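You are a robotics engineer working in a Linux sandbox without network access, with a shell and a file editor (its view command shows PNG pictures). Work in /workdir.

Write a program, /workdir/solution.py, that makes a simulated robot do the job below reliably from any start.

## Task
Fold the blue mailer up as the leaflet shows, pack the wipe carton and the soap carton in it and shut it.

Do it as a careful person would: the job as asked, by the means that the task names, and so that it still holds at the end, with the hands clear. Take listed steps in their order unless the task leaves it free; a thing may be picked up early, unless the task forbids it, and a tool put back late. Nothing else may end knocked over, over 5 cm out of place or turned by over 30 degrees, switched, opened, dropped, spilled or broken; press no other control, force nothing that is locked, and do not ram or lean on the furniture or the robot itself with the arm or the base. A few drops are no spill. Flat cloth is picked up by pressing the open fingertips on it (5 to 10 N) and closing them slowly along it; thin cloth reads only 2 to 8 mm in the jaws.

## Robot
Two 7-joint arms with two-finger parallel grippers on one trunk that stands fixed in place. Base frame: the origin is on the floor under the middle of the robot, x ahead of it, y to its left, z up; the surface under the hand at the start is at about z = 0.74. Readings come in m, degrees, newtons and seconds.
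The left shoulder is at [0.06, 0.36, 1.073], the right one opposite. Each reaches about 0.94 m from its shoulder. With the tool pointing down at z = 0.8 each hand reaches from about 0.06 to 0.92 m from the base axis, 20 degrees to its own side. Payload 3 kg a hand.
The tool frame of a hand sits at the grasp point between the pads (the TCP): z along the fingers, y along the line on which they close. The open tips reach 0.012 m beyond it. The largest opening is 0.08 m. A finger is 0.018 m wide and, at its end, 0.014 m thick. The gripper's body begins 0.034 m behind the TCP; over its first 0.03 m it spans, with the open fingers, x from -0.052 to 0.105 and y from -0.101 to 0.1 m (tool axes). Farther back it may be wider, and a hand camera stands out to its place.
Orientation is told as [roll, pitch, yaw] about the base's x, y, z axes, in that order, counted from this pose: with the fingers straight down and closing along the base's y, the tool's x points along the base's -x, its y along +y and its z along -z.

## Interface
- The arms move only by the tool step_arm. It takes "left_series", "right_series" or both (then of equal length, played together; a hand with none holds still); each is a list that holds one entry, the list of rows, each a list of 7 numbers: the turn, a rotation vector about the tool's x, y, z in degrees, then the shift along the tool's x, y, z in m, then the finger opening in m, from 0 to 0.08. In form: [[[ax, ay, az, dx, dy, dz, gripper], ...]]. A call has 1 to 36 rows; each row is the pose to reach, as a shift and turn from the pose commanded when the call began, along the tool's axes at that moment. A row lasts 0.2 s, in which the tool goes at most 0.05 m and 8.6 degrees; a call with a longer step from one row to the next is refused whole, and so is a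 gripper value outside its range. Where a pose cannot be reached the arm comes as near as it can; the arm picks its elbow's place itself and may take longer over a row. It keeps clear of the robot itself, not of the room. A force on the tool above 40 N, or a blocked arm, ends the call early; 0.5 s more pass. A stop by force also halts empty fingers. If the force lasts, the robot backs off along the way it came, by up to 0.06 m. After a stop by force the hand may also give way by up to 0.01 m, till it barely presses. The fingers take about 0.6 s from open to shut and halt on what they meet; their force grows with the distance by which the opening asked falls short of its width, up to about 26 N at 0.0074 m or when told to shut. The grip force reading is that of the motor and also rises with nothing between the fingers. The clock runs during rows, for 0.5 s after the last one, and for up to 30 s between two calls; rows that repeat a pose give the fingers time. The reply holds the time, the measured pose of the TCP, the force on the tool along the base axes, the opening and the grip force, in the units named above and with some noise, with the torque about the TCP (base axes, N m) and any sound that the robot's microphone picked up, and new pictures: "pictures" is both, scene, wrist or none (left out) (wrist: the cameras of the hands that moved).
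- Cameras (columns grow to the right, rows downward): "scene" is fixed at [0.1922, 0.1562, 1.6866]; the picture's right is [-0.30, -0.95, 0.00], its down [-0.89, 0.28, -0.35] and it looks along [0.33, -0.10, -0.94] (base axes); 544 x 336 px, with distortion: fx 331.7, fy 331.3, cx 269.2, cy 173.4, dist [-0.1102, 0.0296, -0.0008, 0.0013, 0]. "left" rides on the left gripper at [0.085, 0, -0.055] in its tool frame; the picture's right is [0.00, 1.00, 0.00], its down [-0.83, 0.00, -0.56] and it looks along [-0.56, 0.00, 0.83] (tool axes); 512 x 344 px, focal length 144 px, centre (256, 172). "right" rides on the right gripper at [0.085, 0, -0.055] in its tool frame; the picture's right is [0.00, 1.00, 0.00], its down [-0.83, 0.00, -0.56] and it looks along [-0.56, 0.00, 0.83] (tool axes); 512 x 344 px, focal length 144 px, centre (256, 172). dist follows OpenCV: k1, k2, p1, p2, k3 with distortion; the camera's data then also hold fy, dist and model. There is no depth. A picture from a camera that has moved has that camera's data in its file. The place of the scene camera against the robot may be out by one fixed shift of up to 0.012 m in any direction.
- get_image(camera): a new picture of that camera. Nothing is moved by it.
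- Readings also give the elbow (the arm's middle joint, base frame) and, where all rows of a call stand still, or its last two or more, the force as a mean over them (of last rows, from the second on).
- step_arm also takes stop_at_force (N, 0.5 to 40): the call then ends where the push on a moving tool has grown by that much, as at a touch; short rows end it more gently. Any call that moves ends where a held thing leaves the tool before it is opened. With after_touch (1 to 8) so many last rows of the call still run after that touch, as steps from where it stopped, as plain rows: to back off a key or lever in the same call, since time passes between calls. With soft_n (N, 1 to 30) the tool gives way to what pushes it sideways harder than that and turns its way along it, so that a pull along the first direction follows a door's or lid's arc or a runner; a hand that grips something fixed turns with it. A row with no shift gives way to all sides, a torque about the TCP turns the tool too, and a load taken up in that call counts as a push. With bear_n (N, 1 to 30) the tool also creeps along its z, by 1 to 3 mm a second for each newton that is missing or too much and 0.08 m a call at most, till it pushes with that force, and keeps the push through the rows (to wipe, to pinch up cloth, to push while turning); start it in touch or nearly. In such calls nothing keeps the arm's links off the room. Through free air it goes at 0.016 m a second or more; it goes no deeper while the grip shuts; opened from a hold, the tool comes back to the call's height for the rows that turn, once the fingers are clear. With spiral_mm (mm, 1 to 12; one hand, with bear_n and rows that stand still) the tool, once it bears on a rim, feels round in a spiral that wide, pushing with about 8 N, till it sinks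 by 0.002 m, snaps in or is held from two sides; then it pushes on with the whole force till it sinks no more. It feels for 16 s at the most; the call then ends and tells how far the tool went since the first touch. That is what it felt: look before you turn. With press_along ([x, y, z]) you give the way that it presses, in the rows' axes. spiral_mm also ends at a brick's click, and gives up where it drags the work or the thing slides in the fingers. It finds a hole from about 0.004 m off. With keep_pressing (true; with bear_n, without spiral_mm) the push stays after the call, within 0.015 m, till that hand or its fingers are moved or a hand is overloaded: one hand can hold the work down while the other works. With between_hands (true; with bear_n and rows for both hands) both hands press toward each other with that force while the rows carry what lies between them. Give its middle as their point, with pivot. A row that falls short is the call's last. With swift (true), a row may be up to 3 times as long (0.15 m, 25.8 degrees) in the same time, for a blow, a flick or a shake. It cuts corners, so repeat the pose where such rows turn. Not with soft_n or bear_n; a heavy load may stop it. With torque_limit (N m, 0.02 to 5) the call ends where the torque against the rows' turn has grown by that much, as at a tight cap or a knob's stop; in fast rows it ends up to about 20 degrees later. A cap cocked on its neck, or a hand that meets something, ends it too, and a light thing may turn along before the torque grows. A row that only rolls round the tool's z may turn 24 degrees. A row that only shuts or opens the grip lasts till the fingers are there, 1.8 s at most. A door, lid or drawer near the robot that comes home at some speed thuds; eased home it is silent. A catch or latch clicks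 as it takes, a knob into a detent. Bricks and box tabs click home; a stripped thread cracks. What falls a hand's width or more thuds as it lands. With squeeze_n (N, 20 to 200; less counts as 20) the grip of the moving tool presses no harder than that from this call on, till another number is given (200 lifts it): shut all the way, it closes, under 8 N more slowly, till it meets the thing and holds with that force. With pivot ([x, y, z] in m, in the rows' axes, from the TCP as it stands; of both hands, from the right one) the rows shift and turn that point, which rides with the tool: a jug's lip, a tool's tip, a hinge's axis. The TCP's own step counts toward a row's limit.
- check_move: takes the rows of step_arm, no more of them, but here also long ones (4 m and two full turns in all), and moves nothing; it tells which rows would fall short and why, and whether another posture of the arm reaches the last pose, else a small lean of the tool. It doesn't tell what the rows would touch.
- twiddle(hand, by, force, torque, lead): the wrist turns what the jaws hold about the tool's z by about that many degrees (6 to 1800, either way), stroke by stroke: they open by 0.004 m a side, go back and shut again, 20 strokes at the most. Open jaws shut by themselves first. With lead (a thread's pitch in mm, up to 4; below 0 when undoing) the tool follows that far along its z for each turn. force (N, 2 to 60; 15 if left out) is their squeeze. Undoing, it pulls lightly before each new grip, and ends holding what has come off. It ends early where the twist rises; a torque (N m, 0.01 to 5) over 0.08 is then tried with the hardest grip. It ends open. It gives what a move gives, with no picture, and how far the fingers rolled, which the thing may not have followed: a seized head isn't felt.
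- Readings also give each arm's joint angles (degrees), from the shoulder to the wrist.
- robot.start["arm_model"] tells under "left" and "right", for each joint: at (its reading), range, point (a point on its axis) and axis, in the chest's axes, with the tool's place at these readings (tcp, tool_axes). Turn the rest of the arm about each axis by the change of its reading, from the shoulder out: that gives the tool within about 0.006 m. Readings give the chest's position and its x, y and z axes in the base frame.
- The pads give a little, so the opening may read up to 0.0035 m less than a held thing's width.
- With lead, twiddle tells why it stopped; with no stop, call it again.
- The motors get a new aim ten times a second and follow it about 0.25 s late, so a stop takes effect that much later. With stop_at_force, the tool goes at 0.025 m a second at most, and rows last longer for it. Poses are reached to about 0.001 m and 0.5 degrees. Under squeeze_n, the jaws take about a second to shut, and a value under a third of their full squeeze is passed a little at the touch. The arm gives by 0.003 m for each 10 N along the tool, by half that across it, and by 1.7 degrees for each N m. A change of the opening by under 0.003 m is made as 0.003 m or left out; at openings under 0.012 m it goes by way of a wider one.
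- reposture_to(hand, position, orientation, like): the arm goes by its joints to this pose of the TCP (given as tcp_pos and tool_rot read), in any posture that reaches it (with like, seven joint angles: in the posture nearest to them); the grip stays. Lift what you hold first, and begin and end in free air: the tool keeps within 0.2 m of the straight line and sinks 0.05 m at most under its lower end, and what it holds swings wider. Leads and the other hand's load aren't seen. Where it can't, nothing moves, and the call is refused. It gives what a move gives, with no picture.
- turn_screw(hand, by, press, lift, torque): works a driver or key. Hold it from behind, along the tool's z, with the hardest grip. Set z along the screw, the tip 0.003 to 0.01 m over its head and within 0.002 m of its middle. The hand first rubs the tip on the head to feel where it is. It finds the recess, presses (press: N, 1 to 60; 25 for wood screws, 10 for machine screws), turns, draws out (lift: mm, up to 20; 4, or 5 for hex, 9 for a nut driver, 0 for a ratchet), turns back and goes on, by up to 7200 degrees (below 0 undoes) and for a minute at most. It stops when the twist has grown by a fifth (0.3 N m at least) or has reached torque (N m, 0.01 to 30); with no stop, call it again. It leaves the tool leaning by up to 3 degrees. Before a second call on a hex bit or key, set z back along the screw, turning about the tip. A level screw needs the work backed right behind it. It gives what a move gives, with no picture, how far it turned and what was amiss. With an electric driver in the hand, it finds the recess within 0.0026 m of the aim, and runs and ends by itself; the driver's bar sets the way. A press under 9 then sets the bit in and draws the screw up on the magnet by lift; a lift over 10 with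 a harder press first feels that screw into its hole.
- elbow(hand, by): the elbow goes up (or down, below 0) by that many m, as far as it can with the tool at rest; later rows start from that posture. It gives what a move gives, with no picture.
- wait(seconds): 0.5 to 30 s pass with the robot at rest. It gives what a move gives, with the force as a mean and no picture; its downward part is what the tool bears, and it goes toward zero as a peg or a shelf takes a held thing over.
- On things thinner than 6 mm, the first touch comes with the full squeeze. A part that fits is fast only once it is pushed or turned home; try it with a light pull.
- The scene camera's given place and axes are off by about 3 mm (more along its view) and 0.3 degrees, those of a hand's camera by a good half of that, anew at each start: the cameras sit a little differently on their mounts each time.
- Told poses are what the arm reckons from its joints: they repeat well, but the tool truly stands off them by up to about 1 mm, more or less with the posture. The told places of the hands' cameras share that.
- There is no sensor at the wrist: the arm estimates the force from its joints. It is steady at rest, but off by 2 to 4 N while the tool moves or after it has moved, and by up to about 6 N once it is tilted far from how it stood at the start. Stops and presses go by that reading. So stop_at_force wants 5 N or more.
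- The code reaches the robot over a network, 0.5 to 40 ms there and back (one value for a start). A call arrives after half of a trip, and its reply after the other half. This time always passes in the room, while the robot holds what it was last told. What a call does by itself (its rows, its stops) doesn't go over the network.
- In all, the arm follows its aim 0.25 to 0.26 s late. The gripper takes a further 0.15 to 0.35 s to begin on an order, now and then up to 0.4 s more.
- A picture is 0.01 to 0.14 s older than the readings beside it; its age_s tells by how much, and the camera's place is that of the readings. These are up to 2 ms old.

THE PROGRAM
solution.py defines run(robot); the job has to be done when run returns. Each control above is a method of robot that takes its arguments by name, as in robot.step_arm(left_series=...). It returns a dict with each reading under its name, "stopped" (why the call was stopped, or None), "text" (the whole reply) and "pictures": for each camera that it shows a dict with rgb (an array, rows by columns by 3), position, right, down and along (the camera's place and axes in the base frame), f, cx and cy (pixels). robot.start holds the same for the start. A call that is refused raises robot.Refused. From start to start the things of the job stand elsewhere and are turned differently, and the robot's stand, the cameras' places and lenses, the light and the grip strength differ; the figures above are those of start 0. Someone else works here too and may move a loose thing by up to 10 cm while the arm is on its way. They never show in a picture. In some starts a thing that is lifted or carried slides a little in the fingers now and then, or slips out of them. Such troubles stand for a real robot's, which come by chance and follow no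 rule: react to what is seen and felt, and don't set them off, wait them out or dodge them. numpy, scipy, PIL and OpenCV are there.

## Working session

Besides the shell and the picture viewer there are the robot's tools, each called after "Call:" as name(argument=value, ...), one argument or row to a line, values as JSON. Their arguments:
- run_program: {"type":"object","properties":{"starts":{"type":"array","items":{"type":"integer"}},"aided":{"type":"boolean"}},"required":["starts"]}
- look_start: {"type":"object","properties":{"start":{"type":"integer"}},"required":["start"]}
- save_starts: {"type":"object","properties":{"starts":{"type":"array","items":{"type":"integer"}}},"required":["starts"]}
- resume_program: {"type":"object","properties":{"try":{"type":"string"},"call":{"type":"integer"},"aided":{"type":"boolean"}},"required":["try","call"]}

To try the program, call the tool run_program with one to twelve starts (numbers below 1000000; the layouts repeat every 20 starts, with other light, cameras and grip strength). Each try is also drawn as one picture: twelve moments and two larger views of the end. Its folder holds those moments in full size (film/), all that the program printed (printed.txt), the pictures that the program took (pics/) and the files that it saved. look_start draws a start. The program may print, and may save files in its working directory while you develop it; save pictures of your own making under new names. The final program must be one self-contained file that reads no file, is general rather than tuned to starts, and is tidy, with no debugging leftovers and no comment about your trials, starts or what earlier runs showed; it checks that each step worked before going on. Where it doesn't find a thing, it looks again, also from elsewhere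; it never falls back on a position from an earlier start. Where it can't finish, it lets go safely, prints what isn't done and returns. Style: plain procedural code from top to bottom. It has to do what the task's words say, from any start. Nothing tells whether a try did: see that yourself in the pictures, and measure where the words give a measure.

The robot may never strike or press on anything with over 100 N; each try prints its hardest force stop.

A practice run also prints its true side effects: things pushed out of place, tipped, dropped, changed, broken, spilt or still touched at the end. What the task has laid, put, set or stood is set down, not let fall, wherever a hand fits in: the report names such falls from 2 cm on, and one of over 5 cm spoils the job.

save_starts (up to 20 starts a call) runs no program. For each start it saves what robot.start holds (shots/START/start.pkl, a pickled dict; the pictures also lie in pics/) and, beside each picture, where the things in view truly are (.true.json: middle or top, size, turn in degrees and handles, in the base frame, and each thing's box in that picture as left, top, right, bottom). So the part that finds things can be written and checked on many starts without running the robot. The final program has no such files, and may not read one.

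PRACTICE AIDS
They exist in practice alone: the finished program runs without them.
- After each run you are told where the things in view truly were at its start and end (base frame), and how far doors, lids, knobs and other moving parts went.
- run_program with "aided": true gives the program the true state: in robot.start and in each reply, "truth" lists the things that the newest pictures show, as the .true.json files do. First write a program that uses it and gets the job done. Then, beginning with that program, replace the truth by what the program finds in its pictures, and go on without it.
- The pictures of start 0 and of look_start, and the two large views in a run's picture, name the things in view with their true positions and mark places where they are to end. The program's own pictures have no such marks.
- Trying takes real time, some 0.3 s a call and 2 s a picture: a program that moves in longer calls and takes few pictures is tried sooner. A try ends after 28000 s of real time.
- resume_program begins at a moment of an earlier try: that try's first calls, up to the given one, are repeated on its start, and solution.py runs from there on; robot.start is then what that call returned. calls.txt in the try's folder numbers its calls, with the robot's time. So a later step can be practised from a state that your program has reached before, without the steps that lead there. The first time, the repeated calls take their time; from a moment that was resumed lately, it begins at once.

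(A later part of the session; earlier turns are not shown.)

```bash
cd /workdir && cat steps.py && cat dev.py && cat e1.py
```

```text
# The blank, lying flat: parent, a point of the crease, the way from it into the panel, outline.
PANELS = {
    "base": (None, (0, 0), (1, 0), [(-64, -103), (64, -103), (64, 103), (-64, 103)]),
    "front": ("base", (-64, 0), (-1, 0), [(-126, -100), (-64, -100), (-64, 100), (-126, 100)]),
    "back": ("base", (64, 0), (1, 0), [(64, -100), (127, -100), (127, 100), (64, 100)]),
    "lid": ("back", (127, 0), (1, 0), [(127, -93), (251.5, -93), (251.5, 93), (127, 93)]),
    "tuck": ("lid", (251.5, 0), (1, 0), [(251.5, -88), (295, -88), (309, -74), (309, 74), (295, 88), (251.5, 88)]),
}
EAR = [(67, 100), (67, 157), (70, 160), (109, 160), (122.5, 135), (124.5, 100)]
for sign, mark in ((1, "+"), (-1, "-")):
    for name, parent, crease, outline in (
            ("front ear", "front", 100, [(-u, v) for u, v in EAR]),
            ("back ear", "back", 100, EAR),
            ("outer", "base", 103, [(-65, 103), (65, 103), (65, 166.3), (-65, 166.3)]),
            ("top", "outer" + mark, 166.3, [(-61, 166.3), (61, 166.3), (61, 173.1), (-61, 173.1)]),
            ("inner", "top" + mark, 173.1, [(-61, 173.1), (61, 173.1), (58, 235), (-58, 235)]),
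            ("wing", "lid", 92, [(128, 92), (139, 116), (158, 134), (182, 148), (226, 148), (246.7, 92)])):
        PANELS[name + mark] = (parent, (0, sign * crease), (0, sign), [(u, sign * v) for u, v in outline])


def panel_frames(angles):
    """For each panel, the turn and shift that take its points from the flat blank to the folded one."""
    frames = {"base": (np.eye(3), np.array([0, 0, 1.5]))}
    for name, (parent, crease, way, _) in list(PANELS.items())[1:]:
        fold = Rot.from_rotvec(np.array([way[1], -way[0], 0]) * np.radians(angles.get(name, 0))).as_matrix()
        axes, shift = frames[parent]
        crease = np.array([*crease, 0.0])
        frames[name] = (axes @ fold, shift + axes @ (crease - fold @ crease))
    return frames


def corner(across, along, height, gap):
    """A point on one of the four outer edges of the pair of fingers, `height` back from their tips."""
    return across * (8.8 + 0.05 * height), along * (gap / 2 + 14 + 0.34 * height), height


def sweep(plan, first, last, side=1, step=6):
    """Poses that keep a finger against the outside of a panel, from one stage of a plan to another."""
    keys = np.array(plan["keys"], float)
    poses = []
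    for stage in np.linspace(first, last, int(abs(last - first) / 4) + 2):
        *angles, u, v, height, heading, lean, roll = [np.interp(stage, keys[:, 0], k) for k in keys.T[1:]]
        angles = dict(zip(plan["creases"], angles))
        axes, shift = panel_frames(angles)[plan["creases"][-1]]
        at = corner(*plan["corner"], height, plan["gap"])
        poses.append(pose(axes @ [u, v, -1.5] + shift, heading, lean, roll, plan["gap"], at, side, step))
        S.setdefault("dbg", []).append((stage, angles, poses[-1]))  # DEV
    return poses


# Rows of keys: stage, the creases' angles, the touched point of the blank, its height on the finger,
# and the hand's heading, lean and roll.
FRONT_WALL = dict(creases=["front"], corner=(-1, -1), gap=30, keys=[
    (6, 6, -126, -29, 5.5, 3, 0, 6.4),
    (14, 14, -126, -29, 5.5, 3, 15, 3),
    (30, 30, -126, -29, 5.5, 1, 25, 0),
    (50, 50, -126, -29, 6, 0, 25, 0),
    (65, 65, -126, -29, 12, 0, 25, 0),
    (65.1, 65.1, -114, -29, 0, 0, 25, 0),
    (150, 150, -114, -29, 0, 0, 32, 0)])
BACK_WALL = dict(creases=["front", "back", "lid", "wing+"], corner=(1, -1), gap=0, keys=[
    (2, 80, 1.8, 0, 0, 241.2, 107, 4.5, 15, 0, 11),
    (10, 80, 7, 4, 0, 241.2, 107, 4.5, 10, -5, 5),
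    (25, 80, 20, 9, 0, 241.2, 107, 5, -15, 0, -8),
    (45, 80, 40, 10, 3, 237, 119, 10, -60, 22, -10),
    (65, 80, 60, 10, 4, 234, 127, 18, -80, 35, -5),
    (105, 80, 100, 10, 4, 234, 127, 18, -80, 35, 0)])
BACK_CREASE = dict(creases=["front", "back", "lid", "tuck"], corner=(1, -1), gap=30, keys=[
    (30, 80, 30, 0, 0, 313, -29, 22, 0, 0, 0),
    (45, 80, 45, 0, 0, 309, -29, 22, 0, 0, 0),
    (82, 80, 82, 9, 2, 309, -29, 22, 0, 0, 0),
    (82.1, 80, 82.1, 9, 2, 287, -29, 0, 0, 0, 0),
    (150, 80, 150, 11, 2, 287, -29, 0, 0, 5, 0)])


def hands_of(side):
    """The hand that works on this side of the mailer, and the one that holds it meanwhile."""
    return HANDS if side > 0 else HANDS[::-1]


def pressing(side, spot, force=(0, 0, 0), height=3.0, step=0.7):
    """The holding hand's pose with its fingertips on a spot of flat card."""
    u, v, heading, lean, gap = spot
    where = pose((u, v, height), heading, lean, 0, gap, (8.8, 0, 0), -side, step)
    return pushing(hands_of(side)[1], where, np.array(force, float))


def catch_edge(plan, side, spot, push, weight):
    """Get a finger behind the edge of a flap that lies on the table.

    One corner of the fingertips lifts the edge by friction while the other stays down, then that one takes over."""
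    worker, holder = hands_of(side)
    *_, u, v, height, heading, _, roll = plan["keys"][0]
    face, gap = plan["corner"][0], plan["gap"]
    span = gap + 28
    skew = face * np.degrees(2.6 / span)
    across, along = turn("z", heading + skew).T[:2]
    inward = -face * across
    edge = np.array([u, v, 0]) + span * along

    def at(out, z, tilt=0.0, step=1.0):
        return pose(edge - out * inward + [0, 0, z], heading + 2 * skew, 2 * face, tilt, gap, corner(face, 1, 0, gap), side, step)

    move({worker: [at(8, 100, step=40)], holder: [pressing(side, spot, height=100, step=40)]})
    move({worker: [at(8, 14, step=30), at(8, 2.5, -1, 4), at(8, -1.2, -1, 0.45)],
          holder: [pressing(side, spot, height=16, step=30), pressing(side, spot, height=6, step=3)]})
    S["table"] += measured(worker)[0][2] - S[worker][0][2] - 1.2
    set_box(*S["origin"][:2], S["heading"])
    tell("table %.1f" % S["table"], worker[0])  # DEV
    move({worker: [at(8, 1.2, -1), at(5, 0.4, -1), at(-2, 0.4, -1)]})
    tell("nudge", worker[0], "box")  # DEV
    force = push * inward * [1, side, 1]
    set_box(*(S["origin"] + S["axes"] @ force * 2.5 / push)[:2], S["heading"])
    move({holder: [pressing(side, spot), pressing(side, spot, (0, 0, -0.6 * weight)), pressing(side, spot, -0.5 * force - [0, 0, weight])],
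          worker: [at(0.5, 0.4, -1)] * 12 + [pushing(worker, at(0, 0.4, -1, 0.6), force)]})
    tell("press", "lr", "box")  # DEV
    rise = 0.8 + span * np.sin(np.radians(roll))
    move({worker: [pushing(worker, at(0, rise, roll, 0.8), force + [0, 0, 1.5])]})
    tell("raised", worker[0], S["keys"]+" box")  # DEV
    stage = plan["keys"][0][0]
    move({worker: [pushing(worker, sweep(plan, stage, stage, side, 0.3)[0], force)]})
    tell("caught", worker[0], S["keys"]+" box")  # DEV
    return force


def raise_flap(plan, side, spot, push, weight, stage):
    worker, holder = hands_of(side)
    get_ready({worker: sweep(plan, plan["keys"][0][0], stage, side)[::3], holder: [pressing(side, spot)]})
    force = catch_edge(plan, side, spot, push, weight)
    start = sweep(plan, plan["keys"][0][0], 40, side)
    fading = np.interp(np.linspace(0, 1, len(start)), [0.4, 1], [1, 0.3])
    start = [pushing(worker, p, force * f) for p, f in zip(start, fading)]
    for k in range(1, len(start), 3):  # DEV
        move({worker: start[k:k+3]}); tell("up", worker[0], S["keys"])  # DEV
    move({worker: sweep(plan, 40, stage, side)})
    tell("swept", worker[0], S["keys"]+" box")  # DEV


def back_off(hand, way=80):
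    """The pose reached by drawing the hand straight back from where it is."""
    place, axes, gap = S[hand]
    return place - way * axes[:, 2], axes, gap, 25


def above(where, way=80):
    return where[0] + [0, 0, way], where[1], where[2], 40


def parked(side):
    """The pose beside the mailer from which a hand's camera sees it, kept clear of the shoulder."""
    place, *rest = pose((0, 250, 160), -90, gap=80, side=side, step=45)
    place[0] = max(place[0], 400)
    return place, *rest


def park():
    move({"left": [parked(1)], "right": [parked(-1)]})


def fold_front_wall():
    spot, side = (28, 0, -180, 24, 0), 1 if S["heading"] < 0 else -1
    raise_flap(FRONT_WALL, side, spot, 8.5, 25, 139)
    wait(6)
    move({hands_of(side)[0]: sweep(FRONT_WALL, 139, 62, side, 10)})
    let_go(side, spot)
    tell("free", "", "fw rfe box")  # DEV


def let_go(side, spot):
    worker, holder = hands_of(side)
    move({worker: [back_off(worker)], holder: [pressing(side, spot, step=2), pressing(side, spot, height=110, step=30)]})


def raise_back_wall():
    spot = (-35, 0, 0, 3, 75)
    raise_flap(BACK_WALL, -1, spot, 6, 24, 96)
    wait(4)
    move({"right": sweep(BACK_WALL, 96, 45, -1, 14)})
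    tell("back", "r", "bw l box")  # DEV
    let_go(-1, spot)


def crease_back_wall():
    spot = (0, 205, -90, 8, 75)
    start = sweep(BACK_CREASE, 36, 36, -1, 25)[0]
    way_in = [pose((120, -200, 230), 30, gap=30), above(start, 70)]
    get_ready({"right": way_in + sweep(BACK_CREASE, 36, 138, -1)[::3], "left": [pressing(-1, spot)]})
    move({"right": way_in, "left": [pressing(-1, spot, height=60, step=40)]})
    move({"right": [start], "left": [pressing(-1, spot, height=16, step=30), pressing(-1, spot, height=6, step=3),
                                     pressing(-1, spot), pressing(-1, spot, (0, 0, -22))]})
    tell("flap", "l", "bw l box")  # DEV
    for a, b in ((36, 60), (60, 90), (90, 125), (125, 138)):
        move({"right": sweep(BACK_CREASE, a, b, -1, 18)})
        tell(b, "r", "bw l tf rbe box")  # DEV
    wait(6)
    tell("held", "r", "bw l tf rbe box")  # DEV
    move({"right": sweep(BACK_CREASE, 138, 62, -1, 18)})
    let_go(-1, spot)
    tell("free", "", "fw bw l tf rbe box")  # DEV


def route(points, side, gap=0, step=8):
    """Poses from rows of u, v, z, heading, lean and roll."""
    return [pose(p[:3], *p[3:], gap=gap, side=side, step=step) for p in points]


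BACK_EAR = [(52, 215, 50, -88, 15, 0), (49, 141, 22, -83, 24, -4), (13, 142, 26, -75, 21, -6), (-2, 113, 29, -49, 12, -2),
            (-4, 76, 32, -24, 2, -2), (7, 46, 30, -8, 2, -2), (18, 19, 29, -11, 4, -5)]
FRONT_EAR = [(-95, 145, 80, -25, 5, 0), (-95, 141, 18, -25, 13, 0), (-64, 149, 18, -25, 16, -3), (-43, 146, 21, -25, 12, -10),
             (-20, 126, 27, -25, 5, -11), (-12, 103, 26, -22, 0, -6), (-24, 72, 22, -12, -9, -4)]


def dwell(poses, seconds):
    return poses + poses[-1:] * int(5 * seconds)


def fold_ears(side, spot):
    worker, holder = hands_of(side)
    k = "lr"[side < 0]  # DEV
    back, front = route(BACK_EAR, side, 80), route(FRONT_EAR, side)
    get_ready({worker: back + front, holder: [pressing(side, spot)]})
    move({worker: route(BACK_EAR[:1], side, 80, 35),
          holder: [pressing(side, spot, height=60, step=40), pressing(side, spot, height=16, step=30)]})
    move({worker: back[1:2], holder: [pressing(side, spot, height=6, step=3), pressing(side, spot), pressing(side, spot, (0, 0, -16))]})
    move({worker: back[2:5]})
    tell("be", "lr", f"bw {k}be box")  # DEV
    move({worker: dwell(back[5:], 4.5)})
    tell("held", "lr", f"fw bw {k}be box")  # DEV
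    move({worker: route(BACK_EAR[5:3:-1] + [(-8, 90, 34, -20, 3, -2)], side, 80, 12) + route([(-20, 100, 90, -10, 3, -2)], side, 80, 25)
          + route(FRONT_EAR[:2], side, 0, 20)})
    tell("free", "", f"fw bw {k}be {k}fe box")  # DEV
    move({worker: front[2:4]})
    tell("fe", "lr", f"fw {k}fe box")  # DEV
    move({worker: dwell(front[4:], 4.5)})
    tell("held", "lr", f"fw bw {k}fe {k}be box")  # DEV
    move({worker: route(FRONT_EAR[5:3:-1] + [(-20, 150, 30, 0, 0, -10)], side, step=12)})
    let_go(side, spot)


def slide_mailer(x, y, heading):
    """Take the mailer by its front wall and slide it to this place on the table."""
    side = 1 if S["heading"] > 0 else -1
    hand = hands_of(side)[0]

    def at(z, gap, step):
        return pose((-64 - 0.12 * z, 35, z), -90, 0, -7, gap, side=side, step=step)

    get_ready({hand: [at(35, 0, 40)]})
    move({hand: [at(110, 50, 40), at(35, 50, 20), at(35, 0, 20)]})
    move({hand: [at(35, 0, 20)]})
    set_box(x, y, heading)
    move({hand: [at(35, 0, 15)]})
    move({hand: [at(35, 50, 20)]})
    move({hand: [at(110, 50, 30)]})


SIDE_WALL = dict(creases=["outer+", "top+", "inner+"], corner=(-1, -1), gap=0, keys=[
    (3, 3, 0.3, 0.3, -14, 235, 4.5, -90, 0, 11),
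    (12, 9, 3, 3, -14, 235, 4.5, -90, 12, 4),
    (25, 19, 6, 6, -14, 235, 5, -90, 18, 0),
    (45, 39, 6, 6, -14, 235, 8, -90, 15, 0),
    (60, 54, 6, 6, -14, 235, 18, -90, 10, 0)])


def pinching(side, z=40, gap=0, force=(0, 0, 0), step=20):
    """The holding hand's pose with the front wall between its fingers."""
    return pushing(hands_of(side)[1], pose((-64, 79, z), -90, 8, -1, gap, side=-side, step=step), np.array(force, float))


def roll_side_wall(side):
    worker, holder = hands_of(side)
    k = "lr"[side < 0]; keys = f"{k}ow {k}wt {k}iw"  # DEV
    plan = SIDE_WALL
    *_, u, v, height, heading, _, roll = plan["keys"][0]
    face, gap = plan["corner"][0], plan["gap"]
    span = gap + 28
    skew = face * np.degrees(2.6 / span)
    across, along = turn("z", heading).T[:2]
    inward = -face * across
    edge = np.array([u, v, 0]) + span * along
    plan = dict(plan, keys=[(*r[:7], r[7] - skew * (i < 2), *r[8:]) for i, r in enumerate(plan["keys"])])

    def at(out, z, tilt=0.0, step=1.0):
        return pose(edge - out * inward + [0, 0, z], heading + skew, 2 * face, tilt, gap, corner(face, 1, 0, gap), side, step)

    over = route([(0, 150, 103, -45, 3, 0), (0, 112, 106, 0, 0, 0), (0, 92, 103, 0, 0, 0)], side) + route([(0, 95, 96, 0, 0, 0)], side, 25) \
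        + route([(0, 88, 80, 0, 0, 0), (0, 85, 60, 0, 0, 0), (0, 85, 40, 0, 0, 0), (0, 85, 26, 0, 0, 0)], side, 44, 5)
    get_ready({worker: sweep(plan, 3, 60, side)[::3] + over, holder: [pinching(side)]})
    move({worker: [at(8, 60, step=40), at(8, 14, step=30)], holder: route([(-48, 86, 95, -90, 8, -1)], -side, 76, 40) + route([(-48, 88, 32, -90, 8, -1)], -side, 76, 20)})
    for p in route([(-48, 90, 22.5, -90, 8, -1), (-56, 85, 20, -90, 8, -1), (-64, 79, 19.5, -90, 8, -2)], -side, 76, 1.5):
        move({holder: [p]})
        tell("drag", holder[0], "fw bw lbe box")  # DEV
    move({holder: [pinching(side, 19.5, 0)]})
    force = 6 * inward * [1, side, 1]
    move({holder: [pinching(side, 19.8, 0, -0.5 * force - [0, 0, 10], 1)], worker: [at(8, 2.5, -1, 4), at(6, 0.4, -1), at(2, 0.4, -1)]})
    for out in np.arange(0.5, -9, -1.5):
        move({worker: [at(out, 0.4, -1, 0.75)]})
        lag = (S[worker][0] - measured(worker)[0]) @ S["axes"] @ force / 6
        if lag > 1.7:
            break
    edge = edge - (out + lag) * inward
    shift = -(out + lag) * S["axes"] @ force / 6
    move({worker: [pushing(worker, at(0, 0.4, -1, 0.6), force)]})
    tell("press", "lr", "fw bw box")  # DEV
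    rise = 0.8 + span * np.sin(np.radians(roll))
    move({worker: [pushing(worker, at(0, rise, roll, 0.8), force + [0, 0, 1.5])]})
    tell("raised", k, keys + " box")  # DEV
    start = [(p[0] + shift, *p[1:]) for p in sweep(plan, 3, 40, side)]
    fading = np.interp(np.linspace(0, 1, len(start)), [0.4, 1], [1, 0.3])
    move({worker: [pushing(worker, p, force * f) for p, f in zip(start, fading)] + sweep(plan, 40, 60, side)})
    tell("up", k, keys + " bw box")  # DEV
    if TR[k+'ow'] < 20: return  # DEV
    move({worker: over[:3]})
    for p in over[3:]:
        move({worker: [p]})
        tell("", k, keys + f" {k}be")  # DEV
    for gap in (32, 20, 12, 6, 0):
        move({worker: dwell(route([(0, min(99.6, 106.5 - gap / 2), 26, 0, 0, 0)], side, gap, 3), 0.4)})
        tell(gap, k, keys + " bw")  # DEV
    move({worker: dwell(route([(0, 99.6, 26, 0, 0, 0)], side, 40), 1) + route([(0, 99.6, 110, 0, 0, 0)], side, 40, 25)})
    move({holder: dwell([pinching(side, 40, 50)], 1) + [pinching(side, 100, 50)]})
    tell("free", "", keys + " fw bw box")  # DEV

# ---------------- development aids
import pickle
np.set_printoptions(precision=1, suppress=True, linewidth=200)
TR = {}; LOG = []
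_move = move
def move(paths, **options):
    ok = _move(paths, **options)
    r = S['last']
    LOG.append(({k: v for k, v in r.items() if k != 'pictures'}, {h: S[h] for h in HANDS})); pickle.dump(LOG, open('log.pkl', 'wb'))
    extra = [l for l in r['text'].splitlines() if not l.startswith(('t:', 'left_', 'right_', 'chest', 'left joints', 'right joints', 'pictures', 'stops so', 'truth'))]
    if extra: print('!!', ' '.join(extra).replace('(the readings are from after the stop)','').replace('the force on the tool passed its limit','F').replace('; the commanded pose is now the measured one','')[:200])
    if not ok:
        S['bad'] = S.get('bad', 0) + 1; tell('STOPPED', 'lr')
        if S['bad'] > S.get('allow', 0): raise Abort
    return ok
class Abort(Exception): pass
def run(robot):
    robot.start.setdefault('arm_model', {'left': {'at': [9.05, 0.97, 6.12, 127.7, -0.14, 51.32, 15.28], 'range': [[-164.0, 164.0], [-99.0, 99.0], [-164.0, 164.0], [6.0, 174.0], [-164.0, 164.0], [-33.0, 179.0], [-209.0, 119.0]], 'point': [[0.06, 0.36, 0.0], [0.06, 0.36, 0.0], [0.0653, 0.3592, 0.316], [0.1449, 0.3376, 0.3146], [0.484, 0.2453, 0.1391], [0.484, 0.2453, 0.1391], [0.5689, 0.2222, 0.0321]], 'axis': [[0.0, 0.0, -1.0], [0.1573, 0.9875, 0.0], [-0.0168, 0.0027, -0.9999], [0.2616, 0.9652, -0.0018], [-0.7533, 0.2054, 0.6247], [0.2631, 0.9648, 0.0001], [-0.0003, 0.0, 1.0]], 'slides': [False, False, False, False, False, False, False], 'tcp': [0.5689, 0.2222, -0.0679], 'tool_axes': [[-1.0, -0.0005, -0.0003], [-0.0005, 1.0, 0.0], [0.0003, 0.0, -1.0]]}, 'right': {'at': [5.62, -0.67, 4.88, 119.41, 0.06, 61.19, 10.48], 'range': [[-164.0, 164.0], [-99.0, 99.0], [-164.0, 164.0], [6.0, 174.0], [-164.0, 164.0], [-33.0, 179.0], [-209.0, 119.0]], 'point': [[0.06, -0.36, 0.0], [0.06, -0.36, 0.0], [0.0563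, -0.3604, 0.316], [0.1374, -0.3453, 0.3169], [0.5075, -0.2768, 0.2046], [0.5075, -0.2768, 0.2046], [0.5941, -0.2608, 0.0977]], 'axis': [[0.0, 0.0, 1.0], [-0.098, 0.9952, 0.0], [-0.0116, -0.0011, 0.9999], [-0.1823, 0.9832, -0.001], [0.8621, 0.1594, -0.481], [-0.1818, 0.9833, -0.0001], [0.001, 0.0001, -1.0]], 'slides': [False, False, False, False, False, False, False], 'tcp': [0.5943, -0.2608, -0.0023], 'tool_axes': [[-1.0, 0.0001, -0.001], [0.0, 1.0, 0.0001], [0.001, 0.0001, -1.0]]}})
    begin(robot)
    try: trial()
    except Abort: pass
def note(r):
    for t in r.get('truth', []):
        n = t['name']
        if 'now' in t: TR[''.join(w[0] for w in n.split()[2:])] = t['now']
        else: TR[n] = t
def snap(cam):
    r = S['robot'].get_image(camera=cam); note(r); return r
def true_box():
    note(S['last']); t = TR['blue mailer']; set_box(1000*t['centre'][0], 1000*t['centre'][1], t['yaw']+90)
def tell(tag, hands='', keys=''):
    r = S['last']; note(r); o = [str(tag)]
    for h in HANDS:
        if h[0] in hands:
            p, R = measured(h); A = S['axes'].T
            o += [h[0].upper(), np.round(A@(p+R[:,2]*12-S['origin']),1), 'e', np.round(A@(p-S[h][0]),1), 'F', np.round(A@r[h+'_ft_force']).astype(int), 'w%.1f'%(1000*r[h+'_width'])]
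    for k in keys.split():
        if k == 'box':
            t = TR['blue mailer']; o += ['box', np.round(S['axes'].T@(1000*np.array(t['centre'])-S['origin'])).astype(int), '%.1f'%(t['yaw']+90-S['heading']), t['tilt']]
        else: o.append(f'{k}={TR.get(k)}')
    print(*o)

def trial():
    set_box(438,-5,0); S['angles']=dict(back=80)
    roll_side_wall(-1)
    park(); snap('right'); snap('left')
    print([(h[0],round(r)) for h,r,c in S['rooms']])
```

```bash
cd /workdir && ls runs runs/034_start2 runs/034_start2/film runs/032_start2/pics; cat runs/034_start2/printed.txt; cat model.py chk.py
```

```text
runs:
002_start5
003_start2
004_start2
005_start2
006_start2
007_start2
008_start2
009_start2
010_start2
011_start2
012_start2
013_start2
014_start2
015_start2
016_start2
017_start2
018_start2
019_start2
020_start2
021_start2
022_start2
023_start2
024_start2
025_start2
026_start2
027_start2
028_start2
029_start2
030_start2
031_start2
032_start2
033_start2
034_start2
035_start2

runs/032_start2/pics:
093_right.json
093_right.png
110_right.json
110_right.png
111_left.json
111_left.png
129_right.json
129_right.png
130_left.json
130_left.png

runs/034_start2:
calls.txt
film
film.png
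log.pkl
pics
printed.txt
solution.py

runs/034_start2/film:
00_241s.png
01_241s.png
02_254s.png
03_254s.png
04_254s.png
05_254s.png
06_267s.png
07_267s.png
08_267s.png
09_267s.png
10_272s.png
11_272s.png
feel 0.5 0.9 R [   0.2 -246.5    1.2] e [-0.6 -0.9  0.3] F [0 1 0] w0.0 box [0 2 2] 0.0 0
feel -1.0 1.1 R [   1.2 -245.2    1.2] e [ 0.4 -1.1  0.3] F [ 0  1 -1] w0.0 box [0 2 2] 0.0 0
feel -2.5 1.5 R [   0.3 -244.1    1.5] e [-0.5 -1.5  0.6] F [ 1 -1  0] w0.0 box [0 2 2] 0.0 0
feel -4.0 1.3 R [   0.7 -242.4    1.5] e [-0.1 -1.3  0.6] F [ 2 -3  2] w0.0 box [0 2 2] 0.0 0
feel -5.5 2.3 R [   0.9 -241.9    1.5] e [ 0.1 -2.3  0.6] F [ 1 -6  2] w0.0 box [0 2 2] 0.0 0
press L [-64.8  58.8  40. ] e [0.  1.2 3.5] F [-1  5 10] w2.9 R [   0.9 -241.9    1.5] e [ 0.1 -2.6  0.3] F [ 1 -6  2] w0.0 fw=89.2 box [0 2 2] 0.0 0
raised R [   1.3 -241.8    5. ] e [-0.  -2.4  0.5] F [ 3 -3  0] w0.0 row=1.8 rwt=1.0 riw=0.8 box [0 2 2] 0.0 0
up R [   5.7 -176.8   95.8] e [-0.4 -0.2  0.7] F [-1 -2  2] w0.0 row=34.7 rwt=29.5 riw=14.3 bw=71.6 box [1 3 1] 1.0 0
 R [   0.1 -149.9  103.2] e [0.1 0.1 0.2] F [ 0 -1  3] w0.0 row=44.9 rwt=46.5 riw=12.0 rbe=82.4
 R [   0.4 -113.1  106.1] e [ 0.4 -1.1  0.1] F [ 0 -2  1] w0.0 row=61.9 rwt=52.5 riw=10.8 rbe=82.4
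 R [  0.5 -92.8 103.1] e [ 0.5 -0.8  0.1] F [ 0 -2  2] w0.0 row=72.8 rwt=53.2 riw=10.7 rbe=83.0
 R [  0.5 -95.2  96. ] e [ 0.5 -0.2  0. ] F [0 0 3] w25.1 row=76.6 rwt=60.1 riw=11.1 rbe=84.5
 R [  0.2 -88.2  80.8] e [ 0.2 -0.2  0.8] F [1 0 4] w44.1 row=85.0 rwt=53.6 riw=29.4 rbe=92.3
 R [  0.1 -84.   62.9] e [0.1 0.9 2.9] F [-1  2 11] w44.3 row=90.3 rwt=25.9 riw=78.0 rbe=97.1
!! stopped in row 4 (right hand): F at 45 N 
STOPPED L [-64.   59.5  39.9] e [0. 0. 0.] F [-2  2 -1] w2.9 R [  0.5 -83.   58.7] e [0. 0. 0.] F [1 1 6] w44.1
import numpy as np, cv2
from scipy.spatial.transform import Rotation as Rot
np.set_printoptions(precision=1, suppress=True, linewidth=200)
R0=np.diag([-1.,1,-1])
def rect(u0,u1,v0,v1): return [(u0,v0),(u1,v0),(u1,v1),(u0,v1)]
PAN={'base':(None,(0,0),(1,0),rect(-64,64,-103,103)),
 'fw':('base',(-64,0),(-1,0),rect(-126,-64,-100,100)),
 'bw':('base',(64,0),(1,0),rect(64,127,-100,100)),
 'l':('bw',(127,0),(1,0),rect(127,251.5,-92,92)),
 'tf':('l',(251.5,0),(1,0),[(251.5,-88),(295,-88),(309,-74),(309,74),(295,88),(251.5,88)])}
EAR=[(67,100),(67,157),(70,160),(109,160),(122.5,135),(124.5,100)]
for s,n in ((1,'l'),(-1,'r')):
    m=lambda P,k=1:[(k*u,s*v) for u,v in P]
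    PAN[n+'fe']=('fw',(0,s*100),(0,s),m(EAR,-1)); PAN[n+'be']=('bw',(0,s*100),(0,s),m(EAR))
    PAN[n+'ow']=('base',(0,s*103),(0,s),m(rect(-65,65,103,166.3)))
    PAN[n+'wt']=(n+'ow',(0,s*166.3),(0,s),m(rect(-61,61,166.3,173.1)))
    PAN[n+'iw']=(n+'wt',(0,s*173.1),(0,s),m([(-61,173.1),(61,173.1),(58,235),(-58,235)]))
    PAN[n+'lw']=('l',(0,s*92),(0,s),m([(129,92),(139,116),(158,134),(182,148),(226,148),(246,92)]))
def frames(A):
    F={}
    for n,(par,P,e,poly) in PAN.items():
        if par is None: F[n]=(np.eye(3),np.array([0,0,1.5])); continue
        R=Rot.from_rotvec(np.cross([*e,0],[0,0,1.])*np.radians(A.get(n,0))).as_matrix(); P=np.array([*P,0.])
        Rp,tp=F[par]; F[n]=(Rp@R,tp+Rp@(P-R@P))
    return F
def pt(A,n,u,v,z=0):
    R,t=frames(A)[n]; return R@np.array([u,v,z])+t
def loft(secs,step=4):
    """secs: (h,x0,x1,y0,y1) -> surface points (x,y,-h) relative to the fingertip"""
    out=[]
    for a,b in zip(secs,secs[1:]):
        a=np.array(a,float);b=np.array(b,float)
        for t in np.linspace(0,1,int(max(2,abs(b-a).max()/step+1))):
            h,x0,x1,y0,y1=a+(b-a)*t
            X=np.linspace(x0,x1,int(abs(x1-x0)/step+2));Y=np.linspace(y0,y1,int(abs(y1-y0)/step+2))
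            if h==secs[0][0]: out+=[(x,y,-h) for x in X for y in Y]
            else: out+=[(x,y,-h) for x in X for y in (y0,y1)]+[(x,y,-h) for x in (x0,x1) for y in Y]
    return np.array(out)
def fingers(g,step=2):
    f=loft([(0,-8.8,8.8,g/2,g/2+14),(35,-10.5,10.5,g/2,g/2+26),(46,-10.5,10.5,g/2,g/2+26)],step); return np.vstack([f,f*[1,-1,1]])
PARTS={'body':loft([(46,-16,16,-101,101),(70,-22,22,-103,103),(112,-28,28,-100,100)],5),
 'block':loft([(53,-52,-20,-15,15),(93,-52,-20,-15,15)],5),
 'cam':np.vstack([loft([(57,84,90,-22,22),(68,68,97,-22,22),(81,70,106,-22,22),(95,80,90,-22,22)],5),loft([(82,70,85,-12,12),(100,28,45,-12,12),(112,28,45,-12,12)],5)]),
 'wrist':np.array([(50*np.cos(a),50*np.sin(a),-h) for h in range(112,260,6) for a in np.linspace(0,6.283,50)])}
def pdist(Q,poly):
    P=np.array(poly,float); E=np.roll(P,-1,0)-P; D=Q[:,None,:2]-P
    t=np.clip((D*E).sum(2)/(E*E).sum(1),0,1); d=np.linalg.norm(D-t[...,None]*E,axis=2).min(1)
    c=E[:,0]*D[...,1]-E[:,1]*D[...,0]; ins=(c>=0).all(1)|(c<=0).all(1)
    z=np.abs(Q[:,2])-1.5
    return np.where(ins,np.where(z<1.1,-d,z),np.hypot(d,np.maximum(z,0)))
def bR(r=0,p=0,y=0): return Rot.from_euler('zxy',[y,r,p],degrees=True).as_matrix()@R0
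def hR(y=0,lean=0,roll=0):
    """heading y; lean>0 = top toward the camera side; roll about tool x"""
    return Rot.from_euler('ZYX',[y,-lean,roll],degrees=True).as_matrix()@R0
def clear(tip,R,A,g=None,skip=(),top=3):
    F=frames(A); o=[]; parts=dict(PARTS)
    if g is not None: parts['fing']=fingers(g,3)
    for k,P in parts.items():
        W=P@R.T+tip
        if k!='fing': o.append((W[:,2].min(),k,'table'))
        for n,(Rp,t) in F.items():
            if k=='fing' and n in skip: continue
            Q=(W-t)@Rp; poly=np.array(PAN[n][3]); m=(np.abs(Q[:,2])<30)&(Q[:,:2]>poly.min(0)-30).all(1)&(Q[:,:2]<poly.max(0)+30).all(1)
            if m.any(): o.append((pdist(Q[m],poly).min(),k,n))
    o.sort(); return [(round(float(d),1),a,b) for d,a,b in o[:top]]
def handgap(t1,R1,t2,R2):
    from scipy.spatial import cKDTree
    P=np.vstack([*PARTS.values(),fingers(0,5)]); return round(float(cKDTree(P@R1.T+t1).query(P@R2.T+t2)[0].min()))
import sys, model as M
exec(open('core.py').read()+open('steps.py').read())
S['table']=0; set_box(0,0,0)
N={'front':'fw','back':'bw','lid':'l','tuck':'tf'}
for m,n in (('+','l'),('-','r')):
    for a,b in (('front ear','fe'),('back ear','be'),('outer','ow'),('top','wt'),('inner','iw'),('wing','lw')): N[a+m]=n+b
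def check(plan,a,b,other=None,every=2,extra={}):
    S['dbg']=[]; sweep(plan,a,b)
    for st,A,(p,R,g,_) in S['dbg'][::every]+S['dbg'][-1:]:
        A={N[k]:v for k,v in {**extra,**A}.items()}; tip=p+12*R[:,2]
        o='' if other is None else (M.handgap(tip,R,other[0]+12*other[1][:,2],other[1]),M.clear(other[0]+12*other[1][:,2],other[1],A,top=1))
        print('%.0f'%st,np.round(tip),*['%.0f %s/%s'%c for c in M.clear(tip,R,A,g)],o,sep='; ')

def along(poses,n=3):
    S['left']=poses[0][:3]; out=[poses[0][:3]]
    for p in poses[1:]:
        d=max(np.linalg.norm(p[0]-S['left'][0]),1e-3)
        out+=rows_through('left',[(*p[:3],d/n)],S['left']); S['left']=p[:3]
    return out
def follow(poses,A,name=None,n=3,other=None,top=3):
    A=dict(A)
    for p,R,g in along(poses,n):
        tip=p+12*R[:,2]; W=M.fingers(g,2)@R.T+tip
        while name:
            Rp,t=M.frames(A)[name]; Q=(W-t)@Rp; d=M.pdist(Q*[1,1,0],M.PAN[name][3]); m=(d<=0)&(Q[:,2]>-1.5)&(Q[:,2]<25)
            if not m.any() or A.get(name,0)>175: break
            A[name]=A.get(name,0)+1
        o='' if other is None else M.handgap(tip,R,other[0]+12*other[1][:,2],other[1])
        print(A.get(name),np.round(tip),*['%.0f %s/%s'%c for c in M.clear(tip,R,A,g,skip=(name,),top=top)],o,sep='; ')
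```

View /workdir/start0/pics/000_scene.png

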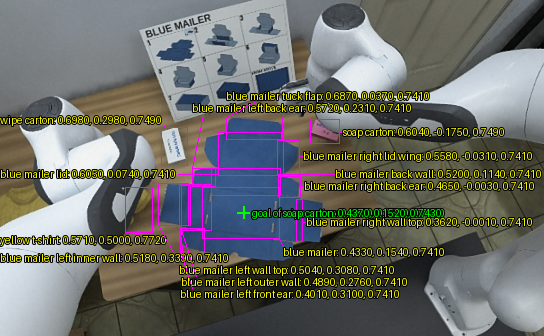

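View /workdir/runs/034_start2/film.png

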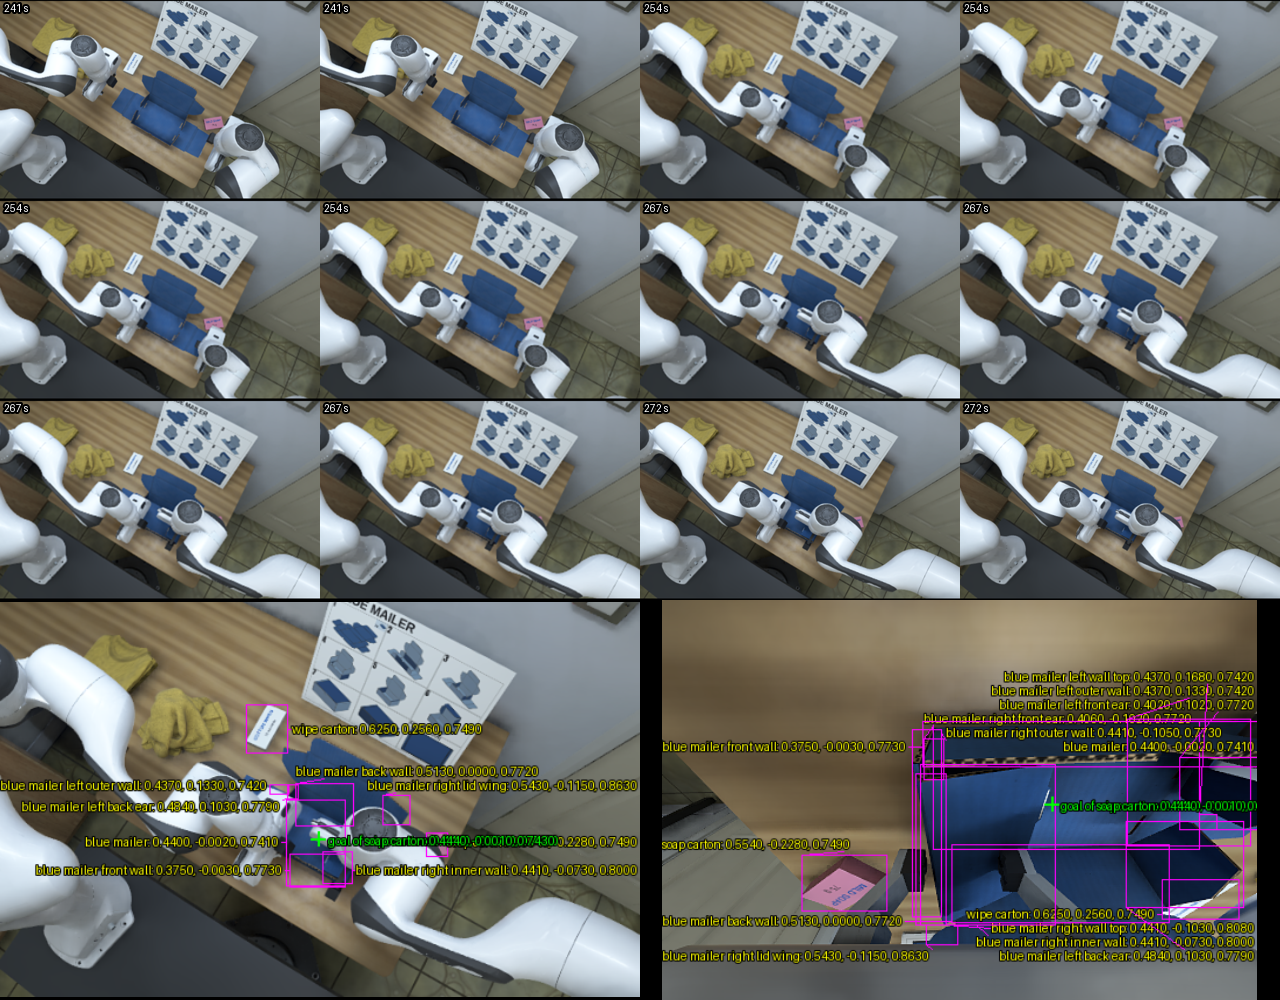

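View /workdir/runs/032_start2/pics/129_right.png

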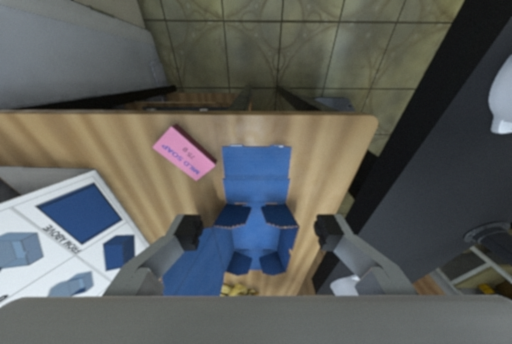

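```bash
cd /workdir && cat lg.py; for r in 032 033 035; do echo == $r; cut -c1-230 runs/${r}_start2/printed.txt; done; grep -l "fw=14" runs/*/printed.txt; grep -h -A3 "fw=14" runs/*/printed.txt | cut -c1-200 | head -30
```

```text
import pickle,sys,glob
d=sorted(glob.glob('runs/%s*'%sys.argv[1]))[-1]; L=pickle.load(open(d+'/log.pkl','rb')); o=[]
for r,c in L:
    for t in r.get('truth',[]):
        if 'now' in t and ''.join(w[0] for w in t['name'].split()[2:])==sys.argv[2]: o.append('%.0f:%.1f'%(r['t'],t['now']))
print(*o)
== 032
be L [-4.1 76.3 31.2] e [-0.1  0.3  0.2] F [0 3 0] w80.0 R [   0.  -176.3    5.2] e [1.9 1.  6.1] F [ 2  1 18] w74.9 bw=81.2 lbe=80.0 box [-1  0  2] 0.0 0
held L [17.6 19.7 27.8] e [-0.5  0.7 -0.2] F [-1  2  0] w80.0 R [   0.  -176.3    5.2] e [1.9 1.  6.1] F [ 2  0 18] w74.9 fw=79.3 bw=75.0 lbe=143.0 box [-1  0  2] 0.0 0
free fw=79.3 bw=75.0 lbe=82.1 lfe=-1.2 box [-1  0  2] 0.0 0
fe L [-43.7 146.3  21.4] e [-0.7  0.3  0.4] F [-3  2  0] w0.0 R [   0.  -176.7    5.2] e [1.9 0.6 6.1] F [ 1  0 18] w74.9 fw=82.0 lfe=38.3 box [ 1 -1  2] 0.0 0
held L [-24.6  72.1  22.6] e [-0.6  0.1  0.6] F [2 2 0] w0.0 R [  -0.1 -176.7    5.2] e [1.8 0.6 6.1] F [ 2  0 18] w74.9 fw=78.6 bw=73.0 lfe=143.1 lbe=82.0 box [ 1 -1  2] 0.0 0
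C1 fw=78.6 bw=73.0 lfe=82.1 lbe=82.0 box [ 1 -1  2] 0.0 0
be L [ -0.5 161.8   5.1] e [ 1.3 -0.6  6. ] F [ 2  0 16] w74.7 R [ -4.6 -75.8  31.3] e [-0.6  0.2  0.3] F [ 1 -1 -1] w80.0 bw=81.6 rbe=80.7 box [-2  0  2] -1.0 0
held L [ -0.5 161.8   5.1] e [ 1.3 -0.6  6. ] F [ 2  0 15] w74.7 R [ 17.7 -19.7  28.2] e [-0.3 -0.7  0.2] F [0 0 1] w80.0 fw=74.8 bw=74.4 rbe=144.0 box [-2  1  2] -1.0 0
free fw=72.2 bw=74.4 rbe=82.7 rfe=1.0 box [-2  1  2] 0.0 0
fe L [ -0.7 162.3   5.1] e [ 1.1 -0.1  6. ] F [ 1  1 15] w74.7 R [ -43.6 -146.5   21.1] e [-0.6 -0.5  0.1] F [0 1 0] w0.0 fw=81.6 rfe=39.3 box [0 1 2] 0.0 0
held L [ -0.8 162.3   5.1] e [ 1.  -0.1  6. ] F [ 1  1 15] w74.7 R [-24.5 -72.1  22.1] e [-0.5 -0.1  0.1] F [ 2 -2  1] w0.0 fw=79.7 bw=73.6 rfe=142.2 rbe=82.6 box [0 1 2] 0.0 0
C2 fw=79.7 bw=73.6 lfe=82.0 lbe=82.0 rfe=81.6 rbe=82.6 box [0 1 2] 0.0 0
[('l', 22), ('r', 29), ('r', 23), ('l', 37)]
== 033
nudge R [   0.9 -243.6    1.1] e [ 0.1 -0.5  0.2] F [2 0 0] w0.0 box [0 1 2] 0.0 0
press L [-64.6  57.7  39.8] e [0.2 1.4 3. ] F [-1  6 12] w2.9 R [   0.3 -243.4    0.9] e [-0.5 -0.9 -0.3] F [ 1 -1  0] w0.0 fw=89.5 box [0 2 2] 0.0 0
raised R [   1.2 -243.2    4.5] e [-0.1 -0.7 -0. ] F [1 0 0] w0.0 row=1.6 rwt=0.5 riw=0.4 box [0 2 2] 0.0 0
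up R [   6.5 -176.6   95.3] e [0.4 0.1 0.2] F [ 1 -1  1] w0.0 row=1.3 rwt=-1.3 riw=-1.3 box [0 0 2] 0.0 0
 R [  -0.2 -152.4  102.6] e [-0.2  0.1 -0.4] F [1 0 0] w0.0 row=1.3 rwt=-1.3 riw=-1.3 rbe=82.5
 R [   0.3 -114.7  106. ] e [ 0.3 -0.2  0. ] F [1 0 0] w0.0 row=1.3 rwt=-1.3 riw=-1.3 rbe=82.5
 R [  0.6 -95.2 102.5] e [ 0.6 -0.7 -0.5] F [1 0 1] w0.0 row=1.3 rwt=-1.3 riw=-1.3 rbe=82.5
 R [  0.7 -98.   95.9] e [ 0.7 -0.5 -0.1] F [1 0 2] w25.1 row=1.3 rwt=-1.3 riw=-1.3 rbe=82.5
 R [  0.3 -91.1  80. ] e [ 0.3 -0.6  0. ] F [0 1 1] w44.1 row=1.3 rwt=-1.3 riw=-1.3 rbe=82.5
 R [  0.9 -88.2  59.4] e [ 0.9 -0.7 -0.6] F [0 1 1] w44.1 row=1.3 rwt=-1.3 riw=-1.3 rbe=82.5
 R [  0.6 -88.1  39.5] e [ 0.6 -0.6 -0.5] F [1 1 1] w44.1 row=1.3 rwt=-1.3 riw=-1.3 rbe=82.5
 R [  0.7 -87.9  25.5] e [ 0.7 -0.4 -0.5] F [1 0 2] w44.1 row=1.3 rwt=-1.3 riw=-1.3 rbe=82.4
32 R [  0.1 -90.8  25.6] e [ 0.1 -0.3 -0.4] F [0 0 0] w31.9 row=1.3 rwt=-1.3 riw=-1.3 bw=71.4
20 R [  0.7 -97.4  25.5] e [ 0.7 -0.9 -0.5] F [1 1 0] w19.9 row=1.3 rwt=-1.3 riw=-1.3 bw=71.4
12 R [  0.8 -99.8  25.5] e [ 0.8 -0.2 -0.5] F [1 1 1] w12.2 row=1.3 rwt=-1.3 riw=-1.3 bw=71.4
6 R [  0.7 -99.8  25.6] e [ 0.7 -0.2 -0.4] F [1 1 1] w6.3 row=1.3 rwt=-1.3 riw=-1.3 bw=71.4
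0 R [  0.7 -99.7  25.6] e [ 0.7 -0.1 -0.4] F [1 1 1] w2.5 row=1.3 rwt=-1.3 riw=-1.3 bw=71.4
free row=1.2 rwt=-1.2 riw=-1.2 fw=79.8 bw=71.3 box [0 2 1] 0.0 0
[('r', 46), ('l', 39)]
== 035
drag L [-48.7  90.7  23.1] e [-0.7  0.6  0.6] F [0 1 2] w75.8 fw=75.0 bw=74.1 lbe=81.2 box [0 0 2] 0.0 0
drag L [-54.5  85.9  23.8] e [1.5 0.8 3.8] F [ 4  4 12] w75.8 fw=71.1 bw=75.3 lbe=82.1 box [0 0 2] 0.0 0
drag L [-63.3  79.8  24.6] e [0.7 0.7 5.1] F [ 3  4 18] w75.8 fw=65.0 bw=75.2 lbe=82.1 box [0 0 2] 0.0 0
press L [-64.1  76.9  22.7] e [ 0.9 -1.9  6.5] F [ 4 -4 17] w38.4 R [   0.3 -235.5    1. ] e [-0.5 -0.6 -0.2] F [1 0 1] w0.0 fw=69.2 bw=73.9 box [36 68 11] 38.0 5
raised R [   0.8 -235.5    5.2] e [-0.5 -0.6  0.6] F [0 2 0] w0.0 row=-1.0 rwt=-0.3 riw=0.3 box [36 68 11] 38.0 5
up R [   5.8 -177.    95.2] e [-0.3 -0.4  0.1] F [ 1 -1  1] w0.0 row=0.0 rwt=0.3 riw=0.7 bw=70.5 box [20 74  2] 30.0 0
[('r', 46), ('l', 48)]
runs/018_start2/printed.txt
150 tip [-32.9 -14.8  28.8] e [-3.3  0.3  4.8] F [-11.1  -3.   12.6] w 0.0 fw=143.7 rfe=-17.1 box=[0, 0, 1, 1.0, 0]
free tip [-111.9  -15.5   29.8] e [ 0.1 -0.5  0.2] F [0.2 1.9 0.5] w 0.0 fw=81.8 rfe=-6.9 box=[0, 0, 1, 1.0, 0]
STOP stopped in row 12 (right hand): the force on the tool passed its limit at 4
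165 tip [-30.4 -14.3  27.6] e [0. 0. 0.] F [-2.5  1.5  4.2] w 0.0 fw=145.2 rfe=-25.4 box=[2, 1, 1, 1.0, 0]
STOP stopped in row 3 (right hand): the force on the tool passed its limit at 41
free tip [-25.1 -13.3  25.3] e [0. 0. 0.] F [-0.8  1.3  5.2] w 0.0 fw=148.0 rfe=-31.7 box=[7, 2, 1, 1.0, 0]
wait tip [-25.3 -13.3  25.7] e [-0.2  0.   0.4] F [-1.1  1.2  7.1] w 0.0 fw=147.2 rfe=-28.3 box=[7, 2, 1, 1.0, 0]
wait tip [-25.3 -13.2  25.6] e [-0.2  0.1  0.3] F [-5.4 -1.  13.1] w 0.0 fw=147.3 rfe=-27.9 box=[7, 2, 1, 1.0, 0]
wait tip [-25.3 -13.1  25.6] e [-0.2  0.2  0.3] F [-5.2  0.8 10.5] w 0.0 fw=147.2 rfe=-28.0 box=[7, 2, 1, 1.0, 0]
```

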